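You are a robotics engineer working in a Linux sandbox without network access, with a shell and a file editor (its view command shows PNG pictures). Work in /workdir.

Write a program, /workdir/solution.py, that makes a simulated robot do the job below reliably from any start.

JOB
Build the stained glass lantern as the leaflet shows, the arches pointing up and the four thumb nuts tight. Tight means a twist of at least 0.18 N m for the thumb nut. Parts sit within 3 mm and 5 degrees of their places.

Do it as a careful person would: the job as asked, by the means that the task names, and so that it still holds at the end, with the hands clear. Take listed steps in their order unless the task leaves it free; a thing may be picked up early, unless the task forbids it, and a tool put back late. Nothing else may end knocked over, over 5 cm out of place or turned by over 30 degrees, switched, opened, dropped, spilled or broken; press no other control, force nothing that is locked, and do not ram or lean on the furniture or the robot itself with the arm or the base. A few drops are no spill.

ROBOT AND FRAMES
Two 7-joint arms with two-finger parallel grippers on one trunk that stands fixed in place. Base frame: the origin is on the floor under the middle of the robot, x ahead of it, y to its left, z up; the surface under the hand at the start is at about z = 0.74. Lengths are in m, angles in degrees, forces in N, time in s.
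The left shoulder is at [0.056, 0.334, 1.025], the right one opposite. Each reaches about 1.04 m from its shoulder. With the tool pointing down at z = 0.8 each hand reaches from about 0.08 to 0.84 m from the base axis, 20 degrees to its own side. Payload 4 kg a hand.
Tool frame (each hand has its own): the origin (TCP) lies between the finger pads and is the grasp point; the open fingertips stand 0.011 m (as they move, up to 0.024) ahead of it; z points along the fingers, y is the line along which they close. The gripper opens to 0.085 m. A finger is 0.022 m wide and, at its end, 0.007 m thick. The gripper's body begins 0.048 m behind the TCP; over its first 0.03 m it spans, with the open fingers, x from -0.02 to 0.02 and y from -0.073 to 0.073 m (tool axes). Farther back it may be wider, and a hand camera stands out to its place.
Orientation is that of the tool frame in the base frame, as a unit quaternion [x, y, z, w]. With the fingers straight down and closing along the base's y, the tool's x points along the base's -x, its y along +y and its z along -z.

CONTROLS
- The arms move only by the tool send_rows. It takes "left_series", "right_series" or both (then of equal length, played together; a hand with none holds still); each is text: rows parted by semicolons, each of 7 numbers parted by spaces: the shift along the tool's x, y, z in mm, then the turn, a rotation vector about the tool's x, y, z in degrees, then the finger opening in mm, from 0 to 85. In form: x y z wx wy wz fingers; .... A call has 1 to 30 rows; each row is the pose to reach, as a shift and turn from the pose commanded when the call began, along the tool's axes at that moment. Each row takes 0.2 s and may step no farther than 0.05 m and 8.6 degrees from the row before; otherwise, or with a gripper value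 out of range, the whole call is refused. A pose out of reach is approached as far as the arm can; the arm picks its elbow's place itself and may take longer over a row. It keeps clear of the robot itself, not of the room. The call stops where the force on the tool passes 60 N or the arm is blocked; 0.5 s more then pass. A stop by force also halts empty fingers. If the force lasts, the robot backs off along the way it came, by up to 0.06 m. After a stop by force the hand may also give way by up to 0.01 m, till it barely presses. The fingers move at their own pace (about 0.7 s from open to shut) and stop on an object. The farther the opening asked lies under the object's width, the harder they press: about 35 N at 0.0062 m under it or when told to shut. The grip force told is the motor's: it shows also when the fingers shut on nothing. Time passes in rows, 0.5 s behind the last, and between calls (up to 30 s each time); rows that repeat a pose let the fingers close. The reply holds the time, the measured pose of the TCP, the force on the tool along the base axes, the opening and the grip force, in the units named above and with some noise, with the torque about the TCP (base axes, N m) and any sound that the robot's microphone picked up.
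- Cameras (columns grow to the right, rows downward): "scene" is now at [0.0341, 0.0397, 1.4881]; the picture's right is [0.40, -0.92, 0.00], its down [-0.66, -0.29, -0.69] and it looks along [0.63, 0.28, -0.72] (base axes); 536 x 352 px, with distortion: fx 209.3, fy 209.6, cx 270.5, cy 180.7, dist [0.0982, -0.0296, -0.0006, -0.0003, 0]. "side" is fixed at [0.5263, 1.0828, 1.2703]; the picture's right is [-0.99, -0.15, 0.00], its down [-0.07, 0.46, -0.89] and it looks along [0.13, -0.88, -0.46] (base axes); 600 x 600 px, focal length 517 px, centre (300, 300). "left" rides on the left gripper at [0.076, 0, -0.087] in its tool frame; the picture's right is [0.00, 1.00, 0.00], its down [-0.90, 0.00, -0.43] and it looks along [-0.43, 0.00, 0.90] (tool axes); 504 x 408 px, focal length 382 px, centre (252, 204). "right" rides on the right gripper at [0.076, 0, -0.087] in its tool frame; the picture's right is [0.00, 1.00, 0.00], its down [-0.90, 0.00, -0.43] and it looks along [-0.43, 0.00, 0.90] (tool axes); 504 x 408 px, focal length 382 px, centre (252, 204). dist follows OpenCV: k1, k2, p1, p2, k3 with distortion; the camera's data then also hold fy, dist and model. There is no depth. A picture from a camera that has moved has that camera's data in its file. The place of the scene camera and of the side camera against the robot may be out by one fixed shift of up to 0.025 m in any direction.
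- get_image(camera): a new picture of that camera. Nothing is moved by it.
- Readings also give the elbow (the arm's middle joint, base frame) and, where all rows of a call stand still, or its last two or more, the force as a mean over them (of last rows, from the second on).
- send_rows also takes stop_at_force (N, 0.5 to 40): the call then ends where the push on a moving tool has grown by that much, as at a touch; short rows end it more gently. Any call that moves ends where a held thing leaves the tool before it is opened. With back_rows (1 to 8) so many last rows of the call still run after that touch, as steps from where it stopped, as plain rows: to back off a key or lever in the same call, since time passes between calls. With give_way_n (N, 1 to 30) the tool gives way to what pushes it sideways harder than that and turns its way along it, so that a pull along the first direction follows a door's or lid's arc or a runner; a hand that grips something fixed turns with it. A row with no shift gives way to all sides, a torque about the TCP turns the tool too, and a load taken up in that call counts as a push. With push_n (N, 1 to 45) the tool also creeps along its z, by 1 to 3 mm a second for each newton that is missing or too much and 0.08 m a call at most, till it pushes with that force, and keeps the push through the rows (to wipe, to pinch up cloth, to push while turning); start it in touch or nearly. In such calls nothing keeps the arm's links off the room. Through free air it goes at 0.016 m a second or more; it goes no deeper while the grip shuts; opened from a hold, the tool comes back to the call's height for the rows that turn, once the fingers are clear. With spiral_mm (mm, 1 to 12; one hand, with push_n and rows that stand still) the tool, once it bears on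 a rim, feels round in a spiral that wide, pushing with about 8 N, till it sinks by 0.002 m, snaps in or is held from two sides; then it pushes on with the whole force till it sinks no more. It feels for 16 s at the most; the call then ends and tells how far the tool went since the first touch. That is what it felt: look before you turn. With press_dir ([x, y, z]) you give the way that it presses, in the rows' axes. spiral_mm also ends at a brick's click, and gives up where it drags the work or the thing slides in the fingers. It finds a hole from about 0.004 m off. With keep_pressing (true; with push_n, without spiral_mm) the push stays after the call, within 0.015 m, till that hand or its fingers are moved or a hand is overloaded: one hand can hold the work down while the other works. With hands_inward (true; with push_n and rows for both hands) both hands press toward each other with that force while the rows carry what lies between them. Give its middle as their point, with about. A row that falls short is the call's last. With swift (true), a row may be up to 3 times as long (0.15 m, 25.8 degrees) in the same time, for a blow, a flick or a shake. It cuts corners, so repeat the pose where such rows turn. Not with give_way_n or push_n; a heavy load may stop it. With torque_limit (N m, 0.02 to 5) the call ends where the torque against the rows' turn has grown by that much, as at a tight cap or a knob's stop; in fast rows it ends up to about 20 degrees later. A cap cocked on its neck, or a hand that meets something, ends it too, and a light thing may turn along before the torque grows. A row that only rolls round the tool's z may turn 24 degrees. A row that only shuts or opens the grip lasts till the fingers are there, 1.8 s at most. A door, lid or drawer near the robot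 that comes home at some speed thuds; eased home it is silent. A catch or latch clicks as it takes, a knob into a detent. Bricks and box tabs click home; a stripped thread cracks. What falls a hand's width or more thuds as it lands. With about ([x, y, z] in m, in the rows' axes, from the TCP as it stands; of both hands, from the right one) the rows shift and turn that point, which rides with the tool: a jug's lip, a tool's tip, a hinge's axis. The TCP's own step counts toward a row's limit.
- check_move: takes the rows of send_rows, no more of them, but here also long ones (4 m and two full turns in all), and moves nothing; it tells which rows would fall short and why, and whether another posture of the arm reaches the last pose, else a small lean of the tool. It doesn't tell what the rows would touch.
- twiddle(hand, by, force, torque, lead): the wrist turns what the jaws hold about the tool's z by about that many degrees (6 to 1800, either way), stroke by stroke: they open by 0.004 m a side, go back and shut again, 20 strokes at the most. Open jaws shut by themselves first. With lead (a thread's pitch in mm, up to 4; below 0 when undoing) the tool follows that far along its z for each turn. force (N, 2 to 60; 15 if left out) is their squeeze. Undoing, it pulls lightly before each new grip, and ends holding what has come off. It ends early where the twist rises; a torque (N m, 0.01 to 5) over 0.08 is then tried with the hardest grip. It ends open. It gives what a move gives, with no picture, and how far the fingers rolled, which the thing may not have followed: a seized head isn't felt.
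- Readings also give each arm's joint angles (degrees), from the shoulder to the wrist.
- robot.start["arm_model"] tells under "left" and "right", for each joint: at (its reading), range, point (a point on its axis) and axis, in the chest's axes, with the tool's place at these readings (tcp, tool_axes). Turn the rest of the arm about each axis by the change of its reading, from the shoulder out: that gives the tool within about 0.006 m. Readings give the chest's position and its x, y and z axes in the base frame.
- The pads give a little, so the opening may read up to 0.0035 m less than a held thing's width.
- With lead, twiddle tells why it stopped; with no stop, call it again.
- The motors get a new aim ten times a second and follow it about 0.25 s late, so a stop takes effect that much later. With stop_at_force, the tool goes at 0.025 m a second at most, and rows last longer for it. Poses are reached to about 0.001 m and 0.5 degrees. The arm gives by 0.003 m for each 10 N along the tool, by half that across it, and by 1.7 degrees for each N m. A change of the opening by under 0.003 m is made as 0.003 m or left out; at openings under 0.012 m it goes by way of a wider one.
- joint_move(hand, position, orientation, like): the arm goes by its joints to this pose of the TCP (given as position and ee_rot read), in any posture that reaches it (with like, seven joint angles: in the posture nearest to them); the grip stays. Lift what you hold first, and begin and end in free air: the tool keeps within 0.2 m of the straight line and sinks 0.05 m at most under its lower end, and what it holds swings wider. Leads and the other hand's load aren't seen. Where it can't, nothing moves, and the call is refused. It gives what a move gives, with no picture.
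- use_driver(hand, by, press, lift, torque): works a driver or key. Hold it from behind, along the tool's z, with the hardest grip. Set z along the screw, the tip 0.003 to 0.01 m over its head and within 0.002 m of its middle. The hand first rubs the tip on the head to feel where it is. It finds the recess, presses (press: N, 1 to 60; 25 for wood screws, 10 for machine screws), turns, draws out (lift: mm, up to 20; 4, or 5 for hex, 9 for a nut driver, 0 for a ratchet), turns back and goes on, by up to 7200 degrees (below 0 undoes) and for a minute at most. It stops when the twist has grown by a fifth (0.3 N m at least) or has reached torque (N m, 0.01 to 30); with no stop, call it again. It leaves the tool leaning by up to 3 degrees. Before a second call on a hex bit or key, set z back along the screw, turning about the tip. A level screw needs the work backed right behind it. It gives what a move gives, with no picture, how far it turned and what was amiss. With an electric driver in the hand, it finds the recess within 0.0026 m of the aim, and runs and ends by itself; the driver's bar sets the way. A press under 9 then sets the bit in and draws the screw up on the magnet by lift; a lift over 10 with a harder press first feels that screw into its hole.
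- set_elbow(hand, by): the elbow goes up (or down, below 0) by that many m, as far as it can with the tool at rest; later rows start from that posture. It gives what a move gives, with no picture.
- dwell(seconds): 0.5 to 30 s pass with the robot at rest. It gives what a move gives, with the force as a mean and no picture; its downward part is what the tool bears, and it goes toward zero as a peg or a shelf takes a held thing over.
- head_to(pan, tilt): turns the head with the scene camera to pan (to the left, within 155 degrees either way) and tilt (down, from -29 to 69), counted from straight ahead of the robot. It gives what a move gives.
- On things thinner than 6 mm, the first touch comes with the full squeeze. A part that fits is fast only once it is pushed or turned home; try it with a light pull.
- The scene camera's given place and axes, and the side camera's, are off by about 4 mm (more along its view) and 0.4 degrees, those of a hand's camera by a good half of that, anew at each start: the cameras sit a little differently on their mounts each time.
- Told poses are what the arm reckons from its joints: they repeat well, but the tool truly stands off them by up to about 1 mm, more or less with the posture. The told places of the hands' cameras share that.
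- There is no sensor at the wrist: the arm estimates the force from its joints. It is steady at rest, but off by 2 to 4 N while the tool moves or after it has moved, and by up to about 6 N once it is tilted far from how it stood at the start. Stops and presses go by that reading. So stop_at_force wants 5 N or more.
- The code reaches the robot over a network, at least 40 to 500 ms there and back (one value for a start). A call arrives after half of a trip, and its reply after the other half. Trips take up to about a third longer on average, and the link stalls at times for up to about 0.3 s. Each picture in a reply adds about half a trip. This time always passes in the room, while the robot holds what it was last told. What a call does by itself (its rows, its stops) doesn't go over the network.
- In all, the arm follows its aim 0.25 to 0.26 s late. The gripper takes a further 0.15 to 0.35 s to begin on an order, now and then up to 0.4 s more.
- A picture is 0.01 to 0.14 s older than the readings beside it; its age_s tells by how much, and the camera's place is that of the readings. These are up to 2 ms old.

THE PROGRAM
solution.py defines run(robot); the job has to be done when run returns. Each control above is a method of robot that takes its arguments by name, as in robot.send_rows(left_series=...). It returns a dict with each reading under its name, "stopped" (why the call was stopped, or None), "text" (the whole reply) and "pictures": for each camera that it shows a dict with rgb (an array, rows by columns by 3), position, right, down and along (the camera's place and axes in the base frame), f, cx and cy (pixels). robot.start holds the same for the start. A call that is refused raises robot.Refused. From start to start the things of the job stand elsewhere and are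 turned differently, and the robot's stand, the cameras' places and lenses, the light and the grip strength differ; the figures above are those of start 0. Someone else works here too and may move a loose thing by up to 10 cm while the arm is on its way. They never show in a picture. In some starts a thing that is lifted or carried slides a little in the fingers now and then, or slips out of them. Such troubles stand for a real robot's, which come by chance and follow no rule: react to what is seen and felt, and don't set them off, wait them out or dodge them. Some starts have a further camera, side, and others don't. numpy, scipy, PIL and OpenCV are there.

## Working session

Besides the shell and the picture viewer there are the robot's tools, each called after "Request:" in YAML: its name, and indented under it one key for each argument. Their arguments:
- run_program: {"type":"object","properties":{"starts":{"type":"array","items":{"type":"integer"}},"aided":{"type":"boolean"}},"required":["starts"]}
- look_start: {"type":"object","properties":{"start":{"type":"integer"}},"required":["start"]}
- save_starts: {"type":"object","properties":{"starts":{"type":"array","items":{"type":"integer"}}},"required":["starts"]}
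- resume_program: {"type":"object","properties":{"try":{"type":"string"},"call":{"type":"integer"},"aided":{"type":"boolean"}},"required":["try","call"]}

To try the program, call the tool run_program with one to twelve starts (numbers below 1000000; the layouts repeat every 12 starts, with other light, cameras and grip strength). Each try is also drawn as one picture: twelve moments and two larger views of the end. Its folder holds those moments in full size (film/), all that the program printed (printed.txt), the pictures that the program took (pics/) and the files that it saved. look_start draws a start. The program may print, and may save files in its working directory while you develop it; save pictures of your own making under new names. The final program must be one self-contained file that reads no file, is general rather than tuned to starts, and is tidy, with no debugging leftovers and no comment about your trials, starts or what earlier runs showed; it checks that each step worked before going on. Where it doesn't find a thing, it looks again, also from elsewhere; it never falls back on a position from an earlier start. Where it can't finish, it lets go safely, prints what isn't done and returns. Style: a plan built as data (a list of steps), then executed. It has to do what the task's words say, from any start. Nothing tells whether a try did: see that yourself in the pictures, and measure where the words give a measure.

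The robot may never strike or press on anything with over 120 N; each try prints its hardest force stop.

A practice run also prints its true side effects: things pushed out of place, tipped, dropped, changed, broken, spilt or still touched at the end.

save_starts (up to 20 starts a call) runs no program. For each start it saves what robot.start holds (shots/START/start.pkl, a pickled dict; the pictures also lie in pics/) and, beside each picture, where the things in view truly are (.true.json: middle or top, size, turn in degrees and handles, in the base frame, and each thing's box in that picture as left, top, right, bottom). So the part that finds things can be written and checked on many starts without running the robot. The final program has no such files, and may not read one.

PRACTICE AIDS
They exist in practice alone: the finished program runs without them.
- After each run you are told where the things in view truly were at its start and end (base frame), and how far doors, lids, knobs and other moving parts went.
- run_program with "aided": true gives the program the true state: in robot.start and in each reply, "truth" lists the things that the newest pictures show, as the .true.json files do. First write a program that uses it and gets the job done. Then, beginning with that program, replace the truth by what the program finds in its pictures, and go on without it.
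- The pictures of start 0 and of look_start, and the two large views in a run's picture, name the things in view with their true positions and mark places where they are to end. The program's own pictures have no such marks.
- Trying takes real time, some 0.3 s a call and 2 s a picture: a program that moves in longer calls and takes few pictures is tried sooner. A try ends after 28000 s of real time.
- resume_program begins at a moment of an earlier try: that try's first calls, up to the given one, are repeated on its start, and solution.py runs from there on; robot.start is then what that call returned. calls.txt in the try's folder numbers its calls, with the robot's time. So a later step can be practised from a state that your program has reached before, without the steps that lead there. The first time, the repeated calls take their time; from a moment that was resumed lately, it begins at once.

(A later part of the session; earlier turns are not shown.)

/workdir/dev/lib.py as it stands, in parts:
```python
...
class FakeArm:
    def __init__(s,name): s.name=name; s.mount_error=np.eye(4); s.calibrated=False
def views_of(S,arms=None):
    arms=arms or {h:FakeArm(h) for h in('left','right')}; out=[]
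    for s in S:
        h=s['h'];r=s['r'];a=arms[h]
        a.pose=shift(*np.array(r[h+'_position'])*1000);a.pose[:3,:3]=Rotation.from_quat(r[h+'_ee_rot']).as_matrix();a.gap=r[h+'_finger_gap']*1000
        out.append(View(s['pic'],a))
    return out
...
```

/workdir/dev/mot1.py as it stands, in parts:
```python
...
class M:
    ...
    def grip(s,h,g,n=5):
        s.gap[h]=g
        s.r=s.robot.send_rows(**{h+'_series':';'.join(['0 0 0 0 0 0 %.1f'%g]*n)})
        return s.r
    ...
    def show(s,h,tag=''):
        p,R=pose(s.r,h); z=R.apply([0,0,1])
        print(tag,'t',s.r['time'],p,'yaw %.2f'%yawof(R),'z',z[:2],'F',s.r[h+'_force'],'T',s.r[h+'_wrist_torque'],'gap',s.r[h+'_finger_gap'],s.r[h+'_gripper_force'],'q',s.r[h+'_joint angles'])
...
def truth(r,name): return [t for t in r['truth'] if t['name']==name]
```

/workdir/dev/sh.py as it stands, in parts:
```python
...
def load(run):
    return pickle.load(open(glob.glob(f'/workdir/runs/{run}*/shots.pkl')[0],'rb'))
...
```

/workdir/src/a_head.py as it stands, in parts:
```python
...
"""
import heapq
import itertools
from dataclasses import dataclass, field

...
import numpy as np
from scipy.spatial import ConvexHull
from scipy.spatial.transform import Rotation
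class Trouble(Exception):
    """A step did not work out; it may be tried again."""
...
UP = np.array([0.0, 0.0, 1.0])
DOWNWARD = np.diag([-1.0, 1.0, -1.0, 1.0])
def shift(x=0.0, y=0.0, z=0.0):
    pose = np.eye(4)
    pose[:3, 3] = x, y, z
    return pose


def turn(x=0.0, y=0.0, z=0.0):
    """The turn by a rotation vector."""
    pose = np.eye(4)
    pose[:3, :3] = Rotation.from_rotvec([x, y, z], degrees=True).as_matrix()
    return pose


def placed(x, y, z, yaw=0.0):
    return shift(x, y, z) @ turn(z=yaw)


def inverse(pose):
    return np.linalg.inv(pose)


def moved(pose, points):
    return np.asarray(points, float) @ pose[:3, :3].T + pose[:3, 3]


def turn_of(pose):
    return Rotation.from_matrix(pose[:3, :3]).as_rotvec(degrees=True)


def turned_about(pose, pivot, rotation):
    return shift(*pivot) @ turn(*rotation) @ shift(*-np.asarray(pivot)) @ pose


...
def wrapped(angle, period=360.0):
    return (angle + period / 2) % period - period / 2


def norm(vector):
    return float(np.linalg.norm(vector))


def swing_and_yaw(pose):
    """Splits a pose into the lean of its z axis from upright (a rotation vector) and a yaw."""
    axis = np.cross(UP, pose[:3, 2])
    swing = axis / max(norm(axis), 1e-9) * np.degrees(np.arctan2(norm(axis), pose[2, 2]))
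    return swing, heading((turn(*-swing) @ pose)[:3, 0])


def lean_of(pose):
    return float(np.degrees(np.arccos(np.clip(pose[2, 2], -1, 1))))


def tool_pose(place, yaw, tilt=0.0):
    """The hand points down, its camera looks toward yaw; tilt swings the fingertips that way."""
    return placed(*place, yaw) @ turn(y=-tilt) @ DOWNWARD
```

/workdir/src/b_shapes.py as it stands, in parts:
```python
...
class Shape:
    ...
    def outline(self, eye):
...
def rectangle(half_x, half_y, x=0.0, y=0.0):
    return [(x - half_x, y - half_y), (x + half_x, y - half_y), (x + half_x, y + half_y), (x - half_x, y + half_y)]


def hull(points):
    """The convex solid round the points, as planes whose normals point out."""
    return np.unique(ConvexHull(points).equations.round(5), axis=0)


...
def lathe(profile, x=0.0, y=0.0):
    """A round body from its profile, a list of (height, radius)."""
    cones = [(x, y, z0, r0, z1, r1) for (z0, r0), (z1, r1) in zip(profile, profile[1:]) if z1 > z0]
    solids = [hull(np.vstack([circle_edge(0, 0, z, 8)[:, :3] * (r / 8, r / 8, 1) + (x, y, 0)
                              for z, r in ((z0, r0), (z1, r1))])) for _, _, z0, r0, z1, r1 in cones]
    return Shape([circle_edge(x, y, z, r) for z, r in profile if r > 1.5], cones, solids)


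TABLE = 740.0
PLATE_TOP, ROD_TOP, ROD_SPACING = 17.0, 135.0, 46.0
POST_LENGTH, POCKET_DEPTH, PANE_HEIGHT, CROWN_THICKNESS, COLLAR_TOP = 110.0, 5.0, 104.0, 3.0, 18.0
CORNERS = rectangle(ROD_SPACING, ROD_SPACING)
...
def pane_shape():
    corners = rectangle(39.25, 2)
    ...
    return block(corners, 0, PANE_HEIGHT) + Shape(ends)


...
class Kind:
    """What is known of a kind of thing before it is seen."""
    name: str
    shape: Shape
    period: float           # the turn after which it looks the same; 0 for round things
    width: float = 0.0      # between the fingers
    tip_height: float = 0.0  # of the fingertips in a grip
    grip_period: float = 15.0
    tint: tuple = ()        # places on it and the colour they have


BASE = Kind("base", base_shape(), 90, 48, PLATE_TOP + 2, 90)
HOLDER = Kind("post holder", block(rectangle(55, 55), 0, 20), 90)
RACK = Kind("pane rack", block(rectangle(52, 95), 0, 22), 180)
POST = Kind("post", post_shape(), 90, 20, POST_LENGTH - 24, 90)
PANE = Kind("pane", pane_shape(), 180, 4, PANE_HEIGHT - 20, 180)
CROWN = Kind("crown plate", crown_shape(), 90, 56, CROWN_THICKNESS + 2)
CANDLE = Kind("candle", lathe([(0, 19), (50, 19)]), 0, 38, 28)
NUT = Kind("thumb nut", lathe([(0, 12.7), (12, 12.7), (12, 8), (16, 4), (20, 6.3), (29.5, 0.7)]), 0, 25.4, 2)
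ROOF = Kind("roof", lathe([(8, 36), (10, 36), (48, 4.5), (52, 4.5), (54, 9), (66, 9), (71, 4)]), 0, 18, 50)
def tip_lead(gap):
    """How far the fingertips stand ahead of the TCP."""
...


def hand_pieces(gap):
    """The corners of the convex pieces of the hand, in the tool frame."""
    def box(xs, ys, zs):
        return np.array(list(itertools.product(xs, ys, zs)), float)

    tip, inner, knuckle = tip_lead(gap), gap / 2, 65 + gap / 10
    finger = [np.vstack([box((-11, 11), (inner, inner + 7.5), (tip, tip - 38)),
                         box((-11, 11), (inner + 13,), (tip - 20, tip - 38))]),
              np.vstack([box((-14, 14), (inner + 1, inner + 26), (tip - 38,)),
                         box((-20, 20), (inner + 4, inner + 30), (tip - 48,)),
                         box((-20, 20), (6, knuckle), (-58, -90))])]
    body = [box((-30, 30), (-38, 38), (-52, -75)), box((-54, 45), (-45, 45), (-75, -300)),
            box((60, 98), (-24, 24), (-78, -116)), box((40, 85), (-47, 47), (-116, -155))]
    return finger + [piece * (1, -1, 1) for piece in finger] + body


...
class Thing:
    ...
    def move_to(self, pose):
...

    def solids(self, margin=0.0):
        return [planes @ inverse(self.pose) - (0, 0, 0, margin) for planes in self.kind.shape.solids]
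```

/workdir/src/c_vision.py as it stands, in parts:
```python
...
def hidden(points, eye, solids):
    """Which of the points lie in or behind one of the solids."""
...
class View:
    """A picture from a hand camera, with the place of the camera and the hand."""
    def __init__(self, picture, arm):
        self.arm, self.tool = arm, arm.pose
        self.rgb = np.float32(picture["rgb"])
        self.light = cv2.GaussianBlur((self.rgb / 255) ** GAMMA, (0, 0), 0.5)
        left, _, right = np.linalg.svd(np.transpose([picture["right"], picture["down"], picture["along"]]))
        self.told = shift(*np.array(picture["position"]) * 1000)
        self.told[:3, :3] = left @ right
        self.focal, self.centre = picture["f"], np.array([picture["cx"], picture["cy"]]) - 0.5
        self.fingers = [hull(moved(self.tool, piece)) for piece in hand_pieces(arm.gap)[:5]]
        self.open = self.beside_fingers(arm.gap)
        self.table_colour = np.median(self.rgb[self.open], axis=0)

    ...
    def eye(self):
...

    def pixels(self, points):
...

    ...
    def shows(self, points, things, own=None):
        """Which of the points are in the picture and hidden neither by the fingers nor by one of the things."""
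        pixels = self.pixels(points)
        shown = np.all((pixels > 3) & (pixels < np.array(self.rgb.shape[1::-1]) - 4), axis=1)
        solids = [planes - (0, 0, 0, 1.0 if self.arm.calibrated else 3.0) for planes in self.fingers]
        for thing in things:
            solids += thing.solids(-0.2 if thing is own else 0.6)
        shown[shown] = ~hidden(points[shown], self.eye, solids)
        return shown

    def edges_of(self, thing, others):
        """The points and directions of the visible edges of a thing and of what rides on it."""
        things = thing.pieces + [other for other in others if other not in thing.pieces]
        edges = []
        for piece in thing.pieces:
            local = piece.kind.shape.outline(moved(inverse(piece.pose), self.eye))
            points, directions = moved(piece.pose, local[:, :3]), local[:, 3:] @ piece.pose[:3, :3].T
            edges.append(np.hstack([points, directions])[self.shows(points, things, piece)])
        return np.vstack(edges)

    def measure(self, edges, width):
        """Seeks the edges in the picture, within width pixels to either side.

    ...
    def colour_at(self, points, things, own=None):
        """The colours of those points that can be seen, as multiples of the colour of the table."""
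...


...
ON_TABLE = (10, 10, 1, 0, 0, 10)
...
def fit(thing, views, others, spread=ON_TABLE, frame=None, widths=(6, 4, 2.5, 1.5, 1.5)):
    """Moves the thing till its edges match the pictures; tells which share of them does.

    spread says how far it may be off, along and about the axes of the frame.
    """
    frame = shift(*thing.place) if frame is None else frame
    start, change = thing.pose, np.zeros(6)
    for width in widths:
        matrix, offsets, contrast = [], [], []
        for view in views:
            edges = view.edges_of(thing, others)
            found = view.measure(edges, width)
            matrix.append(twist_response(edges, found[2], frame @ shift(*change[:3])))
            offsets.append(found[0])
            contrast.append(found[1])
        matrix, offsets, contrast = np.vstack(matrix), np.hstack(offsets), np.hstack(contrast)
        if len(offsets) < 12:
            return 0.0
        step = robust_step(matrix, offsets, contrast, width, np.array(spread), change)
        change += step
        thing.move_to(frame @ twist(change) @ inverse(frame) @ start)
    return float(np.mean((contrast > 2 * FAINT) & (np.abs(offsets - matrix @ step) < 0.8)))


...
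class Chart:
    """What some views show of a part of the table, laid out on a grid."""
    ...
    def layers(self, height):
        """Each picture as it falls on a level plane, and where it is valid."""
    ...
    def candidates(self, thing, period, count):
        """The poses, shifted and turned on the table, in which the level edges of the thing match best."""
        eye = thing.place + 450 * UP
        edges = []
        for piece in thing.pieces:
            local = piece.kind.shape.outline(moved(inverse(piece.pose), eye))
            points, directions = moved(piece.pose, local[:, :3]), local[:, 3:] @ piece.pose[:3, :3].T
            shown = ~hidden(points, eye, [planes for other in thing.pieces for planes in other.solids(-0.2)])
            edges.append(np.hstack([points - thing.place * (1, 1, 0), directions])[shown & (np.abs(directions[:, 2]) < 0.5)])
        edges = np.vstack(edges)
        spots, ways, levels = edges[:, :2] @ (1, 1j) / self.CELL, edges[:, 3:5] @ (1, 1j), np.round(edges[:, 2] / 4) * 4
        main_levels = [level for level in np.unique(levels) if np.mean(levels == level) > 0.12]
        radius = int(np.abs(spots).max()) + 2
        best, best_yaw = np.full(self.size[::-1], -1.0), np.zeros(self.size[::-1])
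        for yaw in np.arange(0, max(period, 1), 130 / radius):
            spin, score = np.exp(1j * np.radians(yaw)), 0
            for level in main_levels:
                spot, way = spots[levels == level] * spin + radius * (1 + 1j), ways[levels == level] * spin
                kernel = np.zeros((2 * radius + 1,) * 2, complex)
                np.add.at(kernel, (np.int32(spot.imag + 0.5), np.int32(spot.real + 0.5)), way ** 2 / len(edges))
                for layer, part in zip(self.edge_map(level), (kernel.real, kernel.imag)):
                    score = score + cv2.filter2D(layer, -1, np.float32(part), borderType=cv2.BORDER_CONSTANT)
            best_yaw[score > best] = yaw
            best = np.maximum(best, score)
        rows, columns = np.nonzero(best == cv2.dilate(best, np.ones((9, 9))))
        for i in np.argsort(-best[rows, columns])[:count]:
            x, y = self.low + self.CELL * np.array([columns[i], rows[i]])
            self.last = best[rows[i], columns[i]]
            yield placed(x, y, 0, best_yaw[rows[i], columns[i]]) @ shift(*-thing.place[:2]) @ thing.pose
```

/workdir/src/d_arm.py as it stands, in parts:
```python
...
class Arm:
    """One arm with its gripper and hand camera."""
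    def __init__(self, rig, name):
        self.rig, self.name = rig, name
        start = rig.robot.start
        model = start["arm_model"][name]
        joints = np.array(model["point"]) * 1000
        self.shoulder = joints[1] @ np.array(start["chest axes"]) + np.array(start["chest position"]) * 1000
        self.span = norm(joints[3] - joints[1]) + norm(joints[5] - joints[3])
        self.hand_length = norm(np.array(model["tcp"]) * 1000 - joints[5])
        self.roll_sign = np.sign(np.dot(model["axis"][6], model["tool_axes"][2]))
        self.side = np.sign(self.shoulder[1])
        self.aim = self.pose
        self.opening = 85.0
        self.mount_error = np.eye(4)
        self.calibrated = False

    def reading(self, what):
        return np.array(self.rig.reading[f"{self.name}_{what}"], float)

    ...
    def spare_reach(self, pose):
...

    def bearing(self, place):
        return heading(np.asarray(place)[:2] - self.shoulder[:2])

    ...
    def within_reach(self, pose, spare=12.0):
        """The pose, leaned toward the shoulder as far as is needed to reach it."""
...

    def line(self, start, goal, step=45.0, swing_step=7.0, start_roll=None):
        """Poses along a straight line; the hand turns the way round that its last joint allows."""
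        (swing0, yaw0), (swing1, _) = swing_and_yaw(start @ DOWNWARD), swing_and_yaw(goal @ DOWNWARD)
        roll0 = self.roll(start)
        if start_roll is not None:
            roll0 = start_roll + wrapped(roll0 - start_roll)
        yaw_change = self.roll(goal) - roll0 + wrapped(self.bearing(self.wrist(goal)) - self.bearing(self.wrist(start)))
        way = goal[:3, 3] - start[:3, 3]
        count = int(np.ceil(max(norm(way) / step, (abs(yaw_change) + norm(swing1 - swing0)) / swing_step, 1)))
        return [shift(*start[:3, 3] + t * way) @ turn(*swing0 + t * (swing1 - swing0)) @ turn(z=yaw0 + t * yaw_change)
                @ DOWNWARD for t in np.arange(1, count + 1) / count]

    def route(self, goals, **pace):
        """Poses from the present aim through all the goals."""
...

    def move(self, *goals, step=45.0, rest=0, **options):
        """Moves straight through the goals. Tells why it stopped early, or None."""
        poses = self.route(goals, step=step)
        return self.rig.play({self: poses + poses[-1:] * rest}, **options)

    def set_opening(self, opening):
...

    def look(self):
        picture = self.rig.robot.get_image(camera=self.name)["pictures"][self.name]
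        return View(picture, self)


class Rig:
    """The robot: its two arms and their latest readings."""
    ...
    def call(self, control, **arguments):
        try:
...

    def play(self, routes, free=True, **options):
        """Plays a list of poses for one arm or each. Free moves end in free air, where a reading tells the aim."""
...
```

View /workdir/v/m.png

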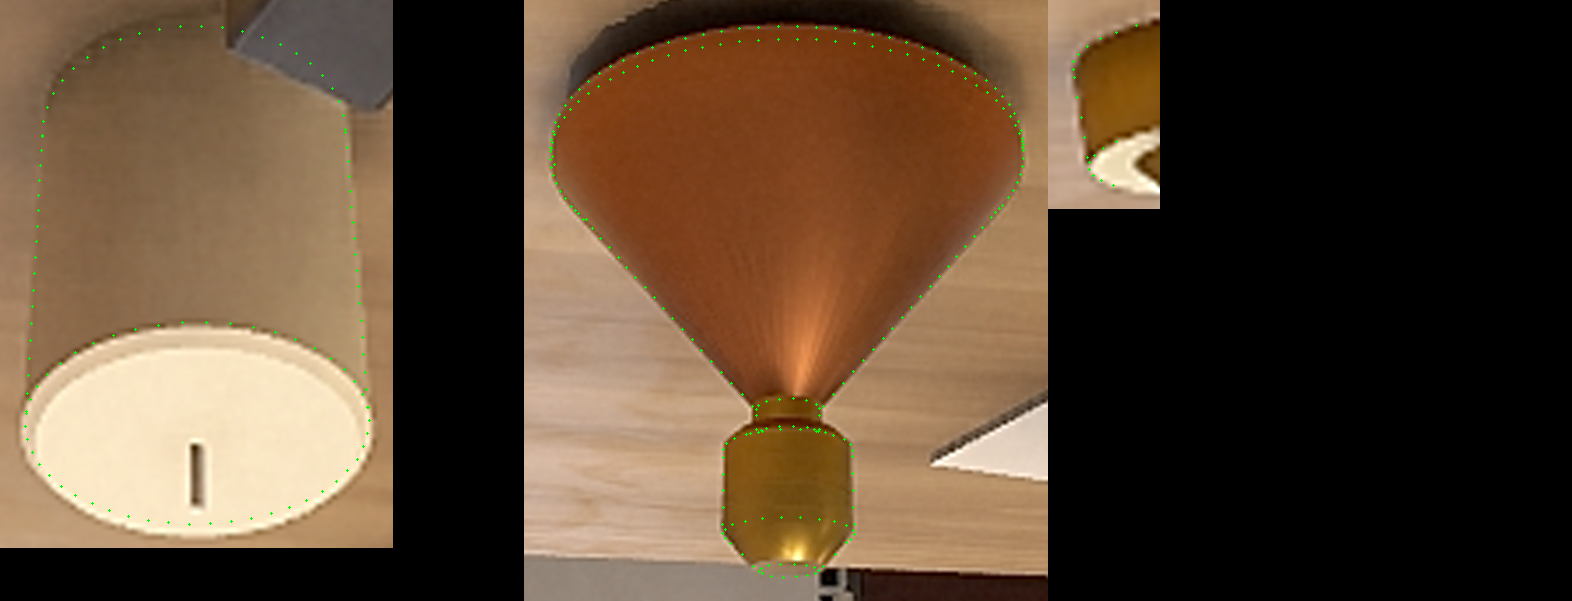

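```bash
cd /workdir; python3 - <<'E'
import re
p='src/b_shapes.py'; s=open(p).read()
s=s.replace('''    grip_period: float = 15.0
    tint: tuple = ()        # places on it and the colour they have
''','''    grip_period: float = 15.0
    leans: tuple = (0,)     # by how much it may be leaned in its slot
''')
s=s.replace('''PANE = Kind("pane", pane_shape(), 180, 4, PANE_HEIGHT - 20, 180)''','''PANE = Kind("pane", pane_shape(), 180, 4, PANE_HEIGHT - 20, 180, (0, -2.5, 2.5))''')
s=s.replace('lathe([(0, 19), (50, 19)])','lathe([(0, 19), (49, 19), (50.5, 17.8)])')
s=s.replace("box((-54, 45), (-45, 45), (-75, -300))","box((-54, 45), (-39, 39), (-75, -300))")
s=s.replace('''    def solids(self, margin=0.0):''','''    def edges(self, eye):
        local = self.kind.shape.outline(moved(inverse(self.pose), eye))
        return np.hstack([moved(self.pose, local[:, :3]), local[:, 3:] @ self.pose[:3, :3].T])

    def points(self):
        """Points all over the thing and what rides on it."""
        return np.vstack([piece.edges(moved(piece.pose, (900, 0, 0)))[::2, :3] for piece in self.pieces])

    def solids(self, margin=0.0):''')
s+='''

def new_thing(kind):
    """A thing as it comes in the kit, standing at the origin of the table."""
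    thing = Thing(kind, shift(z=TABLE), kind.name)
    if kind is HOLDER:
        thing.riders = [Thing(POST, shift(x, y, TABLE + 6), POST.name) for x, y in rectangle(33, 33)]
    if kind is RACK:
        thing.riders = [Thing(PANE, shift(0, y, TABLE + 6), PANE.name) for y in (-78, -26, 26, 78)]
    return thing
'''
open(p,'w').write(s)

p='src/c_vision.py'; s=open(p).read()
s=s.replace('''        self.open = self.beside''','''        self.load, self.load_solids = arm.load, arm.load.solids(1.0) if arm.load else []
        self.open = self.beside''')
s=s.replace('''        for thing in things:
            solids += thing.solids(-0.2 if thing is own else 0.6)
''','''        for thing in things:
            if thing is own or thing is not self.load:
                solids += thing.solids(-0.2 if thing is own else 0.6)
        if own is not self.load:
            solids += self.load_solids
''')
s=s.replace('''        edges = []
        for piece in thing.pieces:
            local = piece.kind.shape.outline(moved(inverse(piece.pose), self.eye))
            points, directions = moved(piece.pose, local[:, :3]), local[:, 3:] @ piece.pose[:3, :3].T
            edges.append(np.hstack([points, directions])[self.shows(points, things, piece)])
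        return np.vstack(edges)
''','''        outlines = [(piece, piece.edges(self.eye)) for piece in thing.pieces]
        return np.vstack([edges[self.shows(edges[:, :3], things, piece)] for piece, edges in outlines])
''')
s=s.replace('''        edges = []
        for piece in thing.pieces:
            local = piece.kind.shape.outline(moved(inverse(piece.pose), eye))
            points, directions = moved(piece.pose, local[:, :3]), local[:, 3:] @ piece.pose[:3, :3].T
            shown = ~hidden(points, eye, [planes for other in thing.pieces for planes in other.solids(-0.2)])
            edges.append(np.hstack([points - thing.place * (1, 1, 0), directions])[shown & (np.abs(directions[:, 2]) < 0.5)])
        edges = np.vstack(edges)
        spots, ways, levels = edges[:, :2] @ (1, 1j) / self.CELL, edges[:, 3:5] @ (1, 1j), np.round(edges[:, 2] / 4) * 4
''','''        edges = np.vstack([piece.edges(eye) for piece in thing.pieces])
        solids = [planes for piece in thing.pieces for planes in piece.solids(-0.2)]
        edges = edges[~hidden(edges[:, :3], eye, solids) & (np.abs(edges[:, 5]) < 0.5)]
        spots, ways = (edges[:, :2] - eye[:2]) @ (1, 1j) / self.CELL, edges[:, 3:5] @ (1, 1j)
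        levels = np.round(edges[:, 2] / 4) * 4
''')
s=s.replace('''            self.last = best[rows[i], columns[i]]
            yield placed(x, y, 0, best_yaw[rows[i], columns[i]]) @ shift(*-thing.place[:2]) @ thing.pose
''','''            found.append((best[rows[i], columns[i]],
                          placed(x, y, 0, best_yaw[rows[i], columns[i]]) @ shift(*-eye[:2]) @ thing.pose))
        return found

    def bare(self):
        """Where some view shows the wood of the table."""
        bare = np.zeros(self.size[::-1], bool)
        for colours, valid in self.layers(TABLE):
            brightness = colours.mean(2)
            bare |= valid & (brightness > 0.5) & (np.ptp(colours, axis=2) < 0.25 * brightness)
        return bare

    def footprint(self, points, size=None):
        mask = np.zeros(size or self.size[::-1], np.uint8)
        return cv2.fillConvexPoly(mask, cv2.convexHull(np.int32((points[:, :2] - self.low) / self.CELL + 0.5)), 1) > 0
''')
s=s.replace('''        for i in np.argsort(-best[rows''','''        found = []
        for i in np.argsort(-best[rows''')
s=s.replace("        if len(offsets) < 12:","        if len(offsets) < 25:")
open(p,'w').write(s)

p='src/d_arm.py'; s=open(p).read()
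s=s.replace('''        self.calibrated = False
''','''        self.calibrated = False
        self.load, self.grip = None, None
''')
s=s.replace('''    def bearing(self''','''    def distance(self, places):
        return np.linalg.norm(np.asarray(places)[..., :2] - self.shoulder[:2], axis=-1)

    def bearing(self''')
s=s.replace('swing_step=7.0','swing_step=6.5')
s=s.replace('''    def move(self, *goals, step=45.0, rest=0, **options):
        """Moves straight through the goals. Tells why it stopped early, or None."""
        poses = self.route(goals, step=step)
        return self.rig.play({self: poses + poses[-1:] * rest}, **options)
''','''    def go(self, *goals, step=40.0, **options):
        """Moves straight through the goals, expecting to meet nothing."""
        poses = [self.within_reach(pose, 2.0) for pose in self.route(goals, step=step)]
        stopped = self.rig.play({self: poses + poses[-1:]}, **options)
        if stopped:
            raise Trouble(f"the {self.name} arm was stopped: {stopped}")

    def creep(self, *goals):
        self.go(*goals, step=20.0, stop_at_force=12)

    def lower(self, depth, step=1.2, force=7.0):
        """Goes down by depth, or till something is met. Tells how much of the way is left."""
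        goal, start = shift(z=-depth) @ self.aim, self.pose[2, 3]
        self.rig.play({self: self.route([goal], step=step)}, free=False, stop_at_force=force)
        self.check_load()
        return self.pose[2, 3] - (start - depth)

    def check_load(self):
        if self.load and abs(self.gap - self.load.kind.width) > min(3.5, 0.5 * self.load.kind.width):
            raise Trouble(f"the {self.load.name} is not between the fingers")
''')
s=s.replace('''        picture = self.rig''','''        if self.load:
            self.load.move_to(self.pose @ inverse(self.grip))
        picture = self.rig''')
open(p,'w').write(s)
E
cat > src/e_bench.py <<'E'


# ---------------------------------------------------------------- what stands on the table

KIT = [(BASE, 1), (RACK, 1), (HOLDER, 1), (CROWN, 1), (ROOF, 1), (CANDLE, 1), (NUT, 4)]
TABLE_AREA = (260, -620), (1160, 780)
PANE_COLOURS = {"red": (2, -1, -1), "yellow": (1, 0.5, -1.5), "green": (-0.7, 1.7, -1), "blue": (-1, -0.6, 1.6)}


def standing(thing, height=None):
    """The pose of the thing if it stood quite upright."""
    return placed(*thing.place[:2], thing.place[2] if height is None else height, swing_and_yaw(thing.pose)[1])


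def inside(points, solids, margin=0.0):
    return any(((points @ planes[:, :3].T + planes[:, 3]).max(1) < margin).any() for planes in solids)


class Bench:
    """The things on the table as they were last seen."""

    def __init__(self):
        self.things = []
        self.chart = None

    @property
    def pieces(self):
        return [piece for thing in self.things for piece in thing.pieces]

    def all_of(self, kind):
        return [piece for piece in self.pieces if piece.kind is kind]

    def carrier(self, piece):
        return next(thing for thing in self.things if piece in thing.pieces)

    def put(self, piece, carrier=None):
        """Notes that the piece now rides on the carrier, or on nothing."""
        former = self.carrier(piece)
        (self.things if former is piece else former.riders).remove(piece)
        (carrier.riders if carrier else self.things).append(piece)

    def obstacles(self, *spared):
        spared = [piece for thing in spared if thing for piece in thing.pieces]
        return np.vstack([Thing(piece.kind, piece.pose).points() for piece in self.pieces if piece not in spared])

    def seek(self, thing, chart, count=5):
        """Moves the thing to where the chart shows it best. Tells whether it was found."""
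        others = [piece for piece in self.pieces if piece not in thing.pieces]
        taken = np.zeros(chart.size[::-1], bool)
        for other in others:
            taken |= chart.footprint(other.points())
        start, best, best_pose = thing.pose, 0.0, thing.pose
        for score, pose in chart.candidates(thing, thing.kind.period, 40):
            column, row = np.int32((pose[:2, 3] - chart.low) / chart.CELL + 0.5)
            if taken[row, column] or count == 0:
                continue
            count -= 1
            thing.move_to(pose)
            views = sorted(chart.views, key=lambda view: -len(view.edges_of(thing, others)))[:2]
            support = max(fit(thing, [view], others, (4, 4, 2, 0, 0, 4)) for view in views[::-1])
            if support > 0.45 and support * score > best:
                best, best_pose = support * score, standing(thing, start[2, 3])
        thing.move_to(best_pose)
        return best > 0

    def take_stock(self, views):
        """Looks for all that is still missing from the kit."""
        self.chart = Chart(views, *TABLE_AREA)
        for kind, count in KIT:
            while len(self.all_of(kind)) < count:
                thing = new_thing(kind)
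                if not self.seek(thing, self.chart):
                    raise Trouble(f"no {kind.name} was found")
                self.things.append(thing)

    def name_panes(self, views):
        panes, hues = self.all_of(PANE), []
        glass = np.array(list(itertools.product((-31, -27, 27, 31), (-2.1, 2.1), range(24, 96, 4))), float)
        for pane in panes:
            colours = np.vstack([np.empty((0, 3))] + [
                view.colour_at(moved(pane.pose, glass), self.pieces, pane) * view.table_colour for view in views
                if abs(np.dot(view.eye - pane.place, pane.pose[:3, 1])) > 0.25 * norm(view.eye - pane.place)])
            if len(colours) < 10:
                raise Trouble("the colour of a pane cannot be seen")
            hue = np.median(colours, axis=0) / (1.15, 1, 0.85)
            hues.append((hue - hue.mean()) / norm(hue - hue.mean()))
        match = np.array(hues) @ np.transpose([np.divide(hue, norm(hue)) for hue in PANE_COLOURS.values()])
        for pane, index in zip(panes, linear_sum_assignment(match, maximize=True)[1]):
            pane.name = f"{list(PANE_COLOURS)[index]} pane"
        return match

    def face_front(self, base, views):
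        """Turns the frame of the base so that its brass plaque lies toward -y."""
        def warmth(pose, xs):
            points = moved(pose, [(x, -67.8, z) for x in xs for z in (8, 10, 12)])
            colours = np.vstack([view.colour_at(points, self.pieces, base) for view in views])
            return np.mean(colours[:, 0] - colours[:, 2]) if len(colours) else np.nan

        poses = [base.pose @ turn(z=yaw) for yaw in range(0, 360, 90)]
        brass = np.nan_to_num([warmth(pose, range(-18, 19, 3)) - warmth(pose, (-54, -48, -42, 42, 48, 54)) for pose in poses])
        if brass.max() - np.sort(brass)[-2] < 0.1:
            raise Trouble("the plaque on the base was not found")
        base.pose = poses[int(brass.argmax())]
        return brass

    def spots(self, thing):
        """Places on the table for the thing, and how much room it would have round it at each."""
        chart = self.chart
        blocked = cv2.morphologyEx(np.uint8(~self.bare), cv2.MORPH_OPEN, np.ones((5, 5))) > 0
        for other in self.things:
            if other is not thing:
                blocked |= chart.footprint(other.points())
        own = chart.footprint(thing.points()[:, :2] - thing.place[:2] + chart.low + 60 * chart.CELL, (121, 121))
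        free = cv2.filter2D(np.float32(blocked), -1, np.float32(own)) < 0.5
        room = cv2.distanceTransform(np.uint8(free), cv2.DIST_L2, 5)[::4, ::4] * chart.CELL
        rows, columns = np.nonzero(room)
        return chart.low + np.column_stack([columns, rows]) * 4 * chart.CELL, room[rows, columns]

    def map_table(self):
        self.bare = self.chart.bare()
        for thing in self.things:
            self.bare |= cv2.dilate(np.uint8(self.chart.footprint(thing.points())), np.ones((25, 25))) > 0


# ---------------------------------------------------------------- choosing a hold

class Hand:
    """The room that the hand takes, with what it carries."""

    def __init__(self, gap, load=None, grip=None):
        pieces = hand_pieces(gap)
        self.solids, self.corners = [hull(piece) for piece in pieces], np.vstack(pieces)
        if load:
            carried = Thing(load.kind, inverse(grip))
            self.solids += carried.solids()
            self.corners = np.vstack([self.corners, carried.points()])

    def lowest(self, pose):
        return moved(pose, self.corners)[:, 2].min()

    def meets(self, pose, obstacles, margin):
        local = moved(inverse(pose), obstacles)
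        near = np.all((local > self.corners.min(0) - margin) & (local < self.corners.max(0) + margin), axis=1)
        return inside(local[near], self.solids, margin)


@dataclass
class Hold:
    arm: Arm
    lean: np.ndarray    # how the thing leans once it is gripped
    grip: np.ndarray    # the tool in the frame of the thing
    spin: np.ndarray    # how the thing is turned in its seat

    def grasp(self, thing):
        return standing(thing) @ self.lean @ self.grip


def grip_on(kind, yaw, tilt):
    """The pose of the tool in the frame of a thing; the fingertips slant toward it from the side of -yaw."""
    corner_drop = 11 * np.sin(np.radians(tilt))
    tips = turn(z=yaw) @ shift(-(12 - corner_drop) * np.tan(np.radians(tilt)), 0, kind.tip_height + corner_drop)
    return tips @ tool_pose((0, 0, 0), 0, -tilt) @ shift(z=-tip_lead(kind.width))


def open_width(kind):
    return min(kind.width + 18, 85)


def backed(pose, distance):
    return pose @ shift(z=-distance)


def strain(arm, pose, rise):
    """How awkward a pose is for an arm that must also lift from it; endless if it cannot be done."""
    spare, roll = arm.spare_reach(shift(z=rise) @ pose), abs(arm.roll(pose))
    if spare < 7 or roll > 140:
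        return np.inf
    return (roll / 110) ** 2 + max(30 - spare, 0) / 15


def choose_hold(bench, arms, thing, seat, rise, tilts, spins):
    """The easiest way for one of the arms to take the thing and to lower it by rise into its seat, or None."""
    kind, obstacles = thing.kind, bench.obstacles(thing)
    hand = Hand(open_width(kind))

    def crowding(pose):
        if any(hand.meets(backed(pose, back), obstacles, 1.0) for back in (0, 30, 70, 120)):
            return np.inf
        return sum(0.7 * hand.meets(pose, obstacles, margin) for margin in (4, 8))

    options = []
    for arm, yaw, tilt, lean in itertools.product(arms, np.arange(0, 360, kind.grip_period), tilts, kind.leans):
        hold = Hold(arm, turned_about(np.eye(4), 8 * UP, (lean, 0, 0)), grip_on(kind, yaw, tilt), None)
        cost = strain(arm, hold.grasp(thing), 20) + tilt / 15 + abs(lean) / 4 + (not arm.calibrated)
        options.append((cost, hold))
    best, best_hold = np.inf, None
    for cost, hold in sorted(options, key=lambda option: option[0]):
        if cost >= best:
            break
        cost += crowding(hold.grasp(thing))
        endings = sorted((cost + strain(hold.arm, seat @ turn(z=spin) @ hold.grip, rise), spin) for spin in spins)
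        for total, spin in endings:
            if total < best:
                total += crowding(seat @ turn(z=spin) @ hold.grip)
            if total < best:
                best, best_hold = total, replace(hold, spin=turn(z=spin))
    return best_hold
E
cat > src/f_skills.py <<'E'


# ---------------------------------------------------------------- the work

SURVEY = [(480, 25, 0), (600, 33, 0), (720, 42, 0), (720, 42, 260), (600, 33, 260), (480, 25, 260)]
TILTS = (0, 10, 20, 30, 40, 50)
BUILDING_REACH = 625.0
NUT_TORQUE, THREAD_PITCH = 0.26, 1.0


class Builder:
    def __init__(self, robot):
        self.rig, self.bench = Rig(robot), Bench()
        self.mounted = {}
        self.busy = None

    @property
    def base(self):
        return self.bench.all_of(BASE)[0]

    # ------------------------------------------------------------ getting about

    def survey(self):
        """Pictures of the whole table, from both hands at once."""
        views = []
        for x, tilt, sideways in SURVEY:
            goals = {arm: tool_pose((x, 260 * arm.side - 40 + sideways, 1090), 180, -tilt) for arm in self.rig.arms}
            if self.rig.play({arm: arm.route([goal, goal]) for arm, goal in goals.items()}):
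                raise Trouble("an arm was stopped above the table")
            views += [arm.look() for arm in self.rig.arms]
        return views

    def park(self, arm):
        place = (400, 520 * arm.side, 1100)
        if norm(arm.aim[:3, 3] - place) > 20:
            self.arch(arm, tool_pose(place, 180))

    def travel(self, arm, goal):
        self.park(self.rig.other(arm))
        self.arch(arm, goal)

    def arch(self, arm, goal):
        """Goes up, across and down, high enough to clear everything."""
        hand, obstacles = Hand(max(arm.gap, arm.opening), arm.load, arm.grip), self.bench.obstacles(arm.load)
        least = TABLE + (18 if arm.load is self.base else 85)
        for height in np.arange(least, TABLE + 300, 12):
            ends = [arm.within_reach(shift(z=max(height - hand.lowest(pose), 0)) @ pose, 6) for pose in (arm.aim, goal)]
            if not any(hand.meets(pose, obstacles, 12) for pose in ends[:1] + arm.line(*ends, step=20)):
                break
        arm.go(*ends, goal)
        arm.check_load()

    def view_from_above(self, arm, place, roll=0.0, height=230.0):
        yaw = arm.bearing(place) + 180 + roll
        self.travel(arm, arm.within_reach(tool_pose((*place[:2], TABLE + height), yaw) @ shift(x=-25)))
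        return arm.look()

    # ------------------------------------------------------------ getting ready

    def take_stock(self):
        views = self.survey()
        self.bench.take_stock(views)
        self.bench.name_panes(views)
        self.bench.map_table()

    def builder_arm(self):
        return min(self.rig.arms, key=lambda arm: arm.distance(self.base.place))

    def bring_base_within_reach(self):
        if self.builder_arm().distance(self.base.place) > BUILDING_REACH:
            places, room = self.bench.spots(self.base)
            distance = np.min([arm.distance(places) for arm in self.rig.arms], axis=0)
            cost = np.linalg.norm(places - self.base.place[:2], axis=1) + 5 * np.maximum(20 - room, 0)
            self.carry_to(self.base, places, cost, (distance < BUILDING_REACH - 20) & (room > 8), spins=[0])

    def study_base(self, arm=None):
        """Looks at the base from all round, which shows the errors of the camera and where the plaque is."""
        arm = arm or self.builder_arm()
        self.relocate(self.base, self.view_from_above(arm, self.base.place), arm)
        views = [self.view_from_above(arm, self.base.place, roll) for roll in (-125, -62, 0, 62, 125)]
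        calibrate(arm, views, self.base, self.bench.pieces)
        if not self.base.riders:
            self.bench.face_front(self.base, views + self.bench.chart.views)

    # ------------------------------------------------------------ taking and setting down

    def relocate(self, thing, view, arm):
        """Finds the thing in a view, or else nearby. Tells how far it was from where it was thought to be."""
        carrier, before = self.bench.carrier(thing), thing.place.copy()
        start = carrier.pose
        support = fit(carrier, [view], self.bench.pieces, (5, 5, 1.5, 0, 0, 5), widths=(12, 8, 5, 3, 2, 1.5))
        if support < 0.55:
            carrier.move_to(start)
            views = [self.view_from_above(arm, before, roll, 330) for roll in (0, 100, -100)]
            if not self.bench.seek(carrier, Chart(views, start[:2, 3] - 220, start[:2, 3] + 220)):
                raise Trouble(f"the {thing.name} was not found")
            raise Trouble(f"the {thing.name} was not where it had been")
        carrier.move_to(standing(carrier, TABLE))
        if thing is not carrier:
            fit(thing, [view], self.bench.pieces, (1, 1, 0.3, 1.5, 1.5, 2), widths=(5, 3, 2, 1.5))
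        return norm(thing.place - before)

    def take(self, thing, hold):
        arm = hold.arm
        arm.opening = 85.0
        for distance in (130, 32):
            (self.travel if distance == 130 else Arm.creep)(arm, arm.within_reach(backed(hold.grasp(thing), distance), 5))
            if self.relocate(thing, arm.look(), arm) > 15:
                raise Trouble(f"the {thing.name} has moved")
        arm.set_opening(open_width(thing.kind))
        arm.creep(backed(hold.grasp(thing), 30), hold.grasp(thing))
        arm.set_opening(0.0)
        thing.move_to(hold.grasp(thing) @ inverse(hold.grip))
        arm.load, arm.grip = thing, inverse(thing.pose) @ arm.pose
        arm.grip = shift(*np.dot(arm.grip[:3, 3], arm.grip[:3, 1]) * -arm.grip[:3, 1] * 0) @ arm.grip
        arm.check_load()

    def lift(self, arm):
        self.bench.put(arm.load)
        arm.go(shift(*arm.load.pose[:3, 2] * 20) @ arm.aim, step=8.0)
        arm.check_load()
        self.see_load(arm, arm.look())

    def see_load(self, arm, view):
        """Finds how the load sits in the fingers."""
        thing = arm.load
        support = fit(thing, [view], self.bench.pieces, (1.5, 0.7, 1.5, 0.7, 1.5, 1.5), view.tool, (8, 5, 3, 2, 1.5, 1.5))
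        arm.grip = inverse(thing.pose) @ view.tool
        return support

    def let_go(self, arm):
        thing = arm.load
        thing.move_to(arm.pose @ inverse(arm.grip))
        arm.load = None
        arm.set_opening(open_width(thing.kind) - 6)
        arm.go(backed(arm.aim, 32), step=10.0)
        arm.opening = 85.0
        arm.go(arm.within_reach(backed(arm.aim, 70), 5))

    def carry_to(self, thing, places, cost, allowed, spins=None):
        """Sets the thing down at the cheapest of the allowed places that an arm can take it to."""
        for index in np.argsort(np.where(allowed, cost, np.inf))[:np.count_nonzero(allowed)][:120:15]:
            seat = placed(*places[index], TABLE, swing_and_yaw(thing.pose)[1])
            hold = choose_hold(self.bench, self.rig.arms, thing, seat, 25, TILTS, spins or range(0, 360, 15))
            if hold:
                break
        else:
            raise Trouble(f"the {thing.name} cannot be brought nearer")
        arm = hold.arm
        self.take(thing, hold)
        self.lift(arm)
        self.travel(arm, shift(z=22) @ seat @ hold.spin @ arm.grip)
        self.see_load(arm, arm.look())
        arm.creep(shift(z=7) @ seat @ hold.spin @ arm.grip)
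        arm.lower(9)
        self.let_go(arm)
        thing.move_to(standing(thing, TABLE))

    def bring_nearer(self, thing):
        places, room = self.bench.spots(thing)
        cost = np.linalg.norm(places - thing.place[:2], axis=1) + 3 * np.maximum(60 - room, 0)
        self.carry_to(thing, places, cost, (self.builder_arm().distance(places) < 660) & (room > 25))

    # ------------------------------------------------------------ mounting

    def part_for(self, step):
        if step not in self.mounted:
            free = [piece for piece in self.bench.pieces if piece.name == step.part and piece not in self.mounted.values()]
            self.mounted[step] = min(free, key=lambda piece: self.builder_arm().distance(piece.place))
        return self.mounted[step]

    def hold_for(self, thing, step):
        period = thing.kind.period or 15
        return choose_hold(self.bench, self.rig.arms, thing, self.base.pose @ step.seat, step.drop + 8,
                           (0,) if thing.kind is NUT else TILTS, range(0, 360, period))

    def mount(self, step):
        thing = self.part_for(step)
        hold = self.hold_for(thing, step)
        if not hold:
            self.bring_nearer(thing)
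            hold = self.hold_for(thing, step)
        if not hold:
            raise Trouble(f"no arm can bring the {thing.name} to its place")
        arm, seat = hold.arm, step.seat @ hold.spin
        if not arm.calibrated:
            self.study_base(arm)
        self.take(thing, hold)
        self.lift(arm)
        self.travel(arm, arm.within_reach(self.base.pose @ shift(z=step.drop + 22) @ seat @ arm.grip, 5))
        self.insert(arm, seat, step.drop)
        if thing.kind is NUT:
            self.screw_on(arm)
        self.let_go(arm)
        self.bench.put(thing, self.base)
        self.inspect(arm, thing, seat)

    def align(self, arm, target):
        """Brings the load to a pose in the frame of the base, till one picture shows both where they should be."""
        for _ in range(6):
            view = arm.look()
            self.see_load(arm, view)
            fit(self.base, [view], self.bench.pieces, (2, 2, 0.7, 0, 0, 1), widths=(6, 3, 2, 1.5))
            goal = self.base.pose @ target
            error = inverse(arm.load.pose) @ goal
            if norm(error[:2, 3]) < 0.25 and abs(error[2, 3]) < 1 and norm(turn_of(error)) < 0.35:
                return
            arm.go(goal @ inverse(arm.load.pose) @ arm.aim, step=10.0, free=False)

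    def insert(self, arm, seat, drop):
        for _ in range(4):
            self.align(arm, shift(z=drop + 3) @ seat)
            start = arm.aim
            if arm.load.kind is NUT:
                return arm.lower(12)
            first = min(12, drop + 4)
            left = arm.lower(first) + drop + 3 - first
            if left > drop - 4:
                arm.go(start, step=5.0)
                continue
            if left > 10:
                left = arm.lower(left - 7, step=5.0, force=12) + 7
            if left > 1:
                left = arm.lower(left + 1.5) - 1.5
            return left
        raise Trouble(f"the {arm.load.name} does not go in")

    def screw_on(self, arm):
        for _ in range(4):
            self.rig.call("twiddle", hand=arm.name, by=1800, force=15, torque=NUT_TORQUE, lead=THREAD_PITCH)
            arm.aim = arm.pose
            if "twist" in self.rig.reading["text"]:
                break

    def inspect(self, arm, thing, seat):
        view = arm.look()
        thing.move_to(self.base.pose @ seat)
        fit(self.base, [view], self.bench.pieces, (2, 2, 0.7, 0, 0, 1), widths=(6, 3, 2, 1.5))
        support = fit(thing, [view], self.bench.pieces, (1.5, 1.5, 2, 1, 1, 2), widths=(8, 5, 3, 2, 1.5))
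        error = inverse(self.base.pose @ seat) @ thing.pose
        return support, error
E
cat > src/g_plan.py <<'E'


# ---------------------------------------------------------------- the plan

@dataclass(frozen=True, eq=False)
class Step:
    """A part goes to its seat on the base, straight down; it meets its guides when it is drop above the seat."""
    part: str
    seat: np.ndarray
    drop: float


POST_FOOT = PLATE_TOP - POCKET_DEPTH
POST_TOP = POST_FOOT + POST_LENGTH
CROWN_TOP = POST_TOP + CROWN_THICKNESS

PLAN = [
    Step("candle", shift(z=PLATE_TOP), 9),
    *[Step("post", shift(x, y, POST_FOOT), ROD_TOP - POST_FOOT) for x, y in CORNERS],
    Step("green pane", placed(0, ROD_SPACING, PLATE_TOP, 0), POST_TOP - PLATE_TOP),
    Step("yellow pane", placed(-ROD_SPACING, 0, PLATE_TOP, 90), POST_TOP - PLATE_TOP),
    Step("red pane", placed(ROD_SPACING, 0, PLATE_TOP, 90), POST_TOP - PLATE_TOP),
    Step("blue pane", placed(0, -ROD_SPACING, PLATE_TOP, 0), POST_TOP - PLATE_TOP),
    Step("crown plate", shift(z=POST_TOP), ROD_TOP - POST_TOP),
    *[Step("thumb nut", shift(x, y, CROWN_TOP), ROD_TOP - CROWN_TOP) for x, y in CORNERS],
    Step("roof", shift(z=POST_TOP + COLLAR_TOP - 8), 8),
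]


def run(robot):
    builder = Builder(robot)
    builder.take_stock()
    builder.bring_base_within_reach()
    builder.study_base()
    for step in PLAN:
        builder.mount(step)
    for arm in builder.rig.arms:
        builder.park(arm)
E
sed -i 's/^from dataclasses import dataclass, field/from dataclasses import dataclass, field, replace/; s/^import heapq//; s/^from scipy.spatial import ConvexHull/from scipy.optimize import linear_sum_assignment\nfrom scipy.spatial import ConvexHull/' src/a_head.py
cat > dev/hook.py <<'E'


# ======== dev hooks
import pickle as _pk, time as _tm, traceback as _tb, os as _os, builtins as _bi
np.set_printoptions(precision=2, suppress=True, linewidth=200)
_LOG=[]; _SH=[]; _ST={'n':0,'call':0,'b':None}
def log(*a):
    _LOG.append(' '.join(str(x) for x in a))
def _six(p): return np.r_[p[:3,3],turn_of(p)]
def _xy(p):
    s,y=swing_and_yaw(p); return np.r_[p[:3,3],s[:2],y]
def _overlay(v,things,others,name):
    sc=2; im=cv2.resize((255*(v.rgb[:,:,::-1]/255)**0.8).astype(np.uint8),None,fx=sc,fy=sc,interpolation=cv2.INTER_CUBIC)
    for t in things:
        for u in (v.pixels(v.edges_of(t,others)[:,:3])+.5)*sc-.5: cv2.circle(im,(int(round(u[0])),int(round(u[1]))),1,(0,255,0),-1)
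    cv2.imwrite(name,im,[1,88])
_vi=View.__init__
def _view_init(s,pic,arm):
    _vi(s,pic,arm); s.n=len(_SH)
    b=_ST['b']
    _SH.append(dict(pic={**pic,'rgb':cv2.imencode('.png',pic['rgb'])[1]},h=arm.name,tag='',r={k:v for k,v in arm.rig.reading.items() if k not in('pictures','text','truth')},
        mount=arm.mount_error.copy(),cal=arm.calibrated,things=[(p.kind.name,p.name,p.pose.copy(),p is arm.load) for p in b.bench.pieces],fits=[]))
View.__init__=_view_init
_fit=fit
def fit(thing,views,others,spread=ON_TABLE,frame=None,*a,**k):
    p0=thing.pose.copy(); s=_fit(thing,views,others,spread,frame,*a,**k)
    if not _ST.get('quiet'):
        F=shift(*p0[:3,3]) if frame is None else frame
        log('   fit v%d'%views[0].n,thing.name,'%.2f'%s,'n',len(views[0].edges_of(thing,others)),'d',_six(inverse(F)@thing.pose@inverse(p0)@F),'at',_xy(thing.pose))
        _SH[views[0].n]['fits'].append((thing.name,[(p.kind.name,p.pose.copy()) for p in thing.pieces]))
    return s
def _wrap(cls,name,show=None,quiet=False):
    f=getattr(cls,name)
    def g(s,*a,**k):
        if quiet: _ST['quiet']=True
        if show is None: log('*',name,*[x.name if hasattr(x,'name') else x.part if hasattr(x,'part') else '' for x in a],'| call',_ST['call'])
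        try: r=f(s,*a,**k)
        except Trouble as e:
            if not getattr(e,'seen',0): e.seen=1; log('!! TROUBLE in',name,':',e,'| call',_ST['call'])
            raise
        finally:
            if quiet: _ST['quiet']=False
        if show: log('  ',name,show(s,r,*a,**k))
        return r
    setattr(cls,name,g)
for _n in ('mount','carry_to','study_base','survey','draw_rack','recover'):
    if hasattr(Builder,_n): _wrap(Builder,_n)
_wrap(Bench,'seek',lambda s,r,t,*a,**k:(t.name,r,_xy(t.pose)),quiet=True)
_wrap(Bench,'name_panes',lambda s,r,*a:([(p.name,p.place[:2].round()) for p in s.all_of(PANE)],np.sort(r,1)[:,-2:].T if r is not None else ''))
_wrap(Bench,'face_front',lambda s,r,b,*a:(r,_xy(b.pose)))
_wrap(Arm,'lower',lambda s,r,d,*a,**k:('%.1f left %.2f'%(d,r),'F',s.force,s.rig.reading['stopped']))
_wrap(Builder,'take',lambda s,r,t,h:(h.arm.name,'tilt %.0f roll %.0f spare %.0f gap %.1f'%(lean_of(h.arm.pose@DOWNWARD),h.arm.roll(h.arm.pose),h.arm.spare_reach(h.arm.pose),h.arm.gap),h.arm.force,h.arm.reading('joint angles')))
_wrap(Builder,'align',lambda s,r,a,t,*x,**k:(_six(inverse(s.base.pose@t)@a.load.pose),'spare %.0f'%a.spare_reach(a.pose),a.force))
_wrap(Builder,'inspect',lambda s,r,a,t,seat,*x:(t.name,_six(inverse(s.base.pose@seat)@t.pose)))
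_cal=calibrate
def calibrate(*a):
    c=_cal(*a); log('   calib',c[6:12] if c is not None else _six(a[0].mount_error),'per view',np.abs(c[12:]).reshape(-1,3).max(0) if c is not None else ''); return c
_call=Rig.call
def _rcall(s,control,**k):
    r=_call(s,control,**k)
    if control=='twiddle' or (r and 'stop_at_force' not in k): log('   >>',control,r,'|',s.reading['text'][:_ST.get('tl',420)].replace('\n',' / '))
    snd=[l for l in s.reading['text'].split('\n') if 'sound' in l.lower() or 'hear' in l.lower()]
    if snd: log('   ~~',snd)
    return r
Rig.call=_rcall
_bi_init=Builder.__init__
def _binit(s,*a): _ST['b']=s; _bi_init(s,*a)
Builder.__init__=_binit
class _Proxy:
    def __init__(s,r): s._r=r
    def __getattr__(s,n):
        f=getattr(s._r,n)
        if n in('start','Refused'): return f
        def g(**k):
            _ST['call']+=1; return f(**k)
        return g
_run=run
def run(robot):
    t0=_tm.process_time()
    try: _run(_Proxy(robot))
    except BaseException:
        log(_tb.format_exc()[-1200:]); print(_tb.format_exc()[-300:])
    log('cpu',round(_tm.process_time()-t0),'calls',_ST['call'],'pics',len(_SH))
    open('log.txt','w').write('\n'.join(_LOG)+'\n'); _pk.dump(_SH,open('shots.pkl','wb'))
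E
cat > build.sh <<'E'
#!/bin/sh
cd /workdir
if [ "$1" = final ]; then cat src/*.py > solution.py; else cat src/*.py dev/hook.py > solution.py; fi
python3 -c "import ast;ast.parse(open('solution.py').read())" && wc -l solution.py
E
chmod +x build.sh; ./build.sh
sed -i 's/s.calibrated=False/s.calibrated=False; s.load=None/' dev/lib.py
cat > /tmp/t4.py <<'E'
exec(open('/workdir/dev/lib.py').read())
for s in map(int,sys.argv[1:]):
    V=views_of(pickle.load(open(f'/workdir/runs/009_start{s}/shots.pkl','rb'))); t0=time.time()
    b=Bench(); b.take_stock(V); m=b.name_panes(V); b.map_table()
    try: br=b.face_front(b.all_of(BASE)[0],V)
    except Trouble as e: br=e
    T=truth(s); err=[]
    for t in T:
        nm=t['name'].replace('corner ','').replace('lantern ','')
        err.append(min(norm(p.place[:2]-np.array(t['centre'][:2])*1000) for p in b.pieces if p.name==nm))
        if nm=='base': ye=wrapped(swing_and_yaw(b.all_of(BASE)[0].pose)[1]-t['yaw'])
    print(s,'maxerr %.1f'%max(err),'yaw %.1f'%ye,br,np.sort(m,1)[:,-2:].T.ravel(),round(time.time()-t0))
    if s==5:
        pl,room=b.spots(b.all_of(NUT)[0]); im=np.dstack([b.bare*100]*3).astype(np.uint8)
        for p,r in zip(pl,room): c=((p-b.chart.low)/2).astype(int); im[c[1]:c[1]+2,c[0]:c[0]+2]=(0,min(255,80+r*3),0)
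        cv2.imwrite('/workdir/v/m.png',im[::-1,::-1].transpose(1,0,2))
E
python3 /tmp/t4.py 0 1 2 3 4 5 & python3 /tmp/t4.py 6 7 8 9 10 11; wait
```

```text
1264 solution.py
0 maxerr 4.7 yaw 90.4 the plaque on the base was not found [ 0.74 -0.25  0.76  0.83  0.92  0.91  0.99  0.97] 16Traceback (most recent call last):
  File "/tmp/t4.py", line 4, in <module>
    b=Bench(); b.take_stock(V); m=b.name_panes(V); b.map_table()
                                  ~~~~~~~~~~~~^^^
  File "<string>", line 778, in name_panes
Trouble: the colour of a pane cannot be seen
Traceback (most recent call last):
  File "/tmp/t4.py", line 4, in <module>
    b=Bench(); b.take_stock(V); m=b.name_panes(V); b.map_table()
                                  ~~~~~~~~~~~~^^^
  File "<string>", line 778, in name_panes
Trouble: the colour of a pane cannot be seen
```

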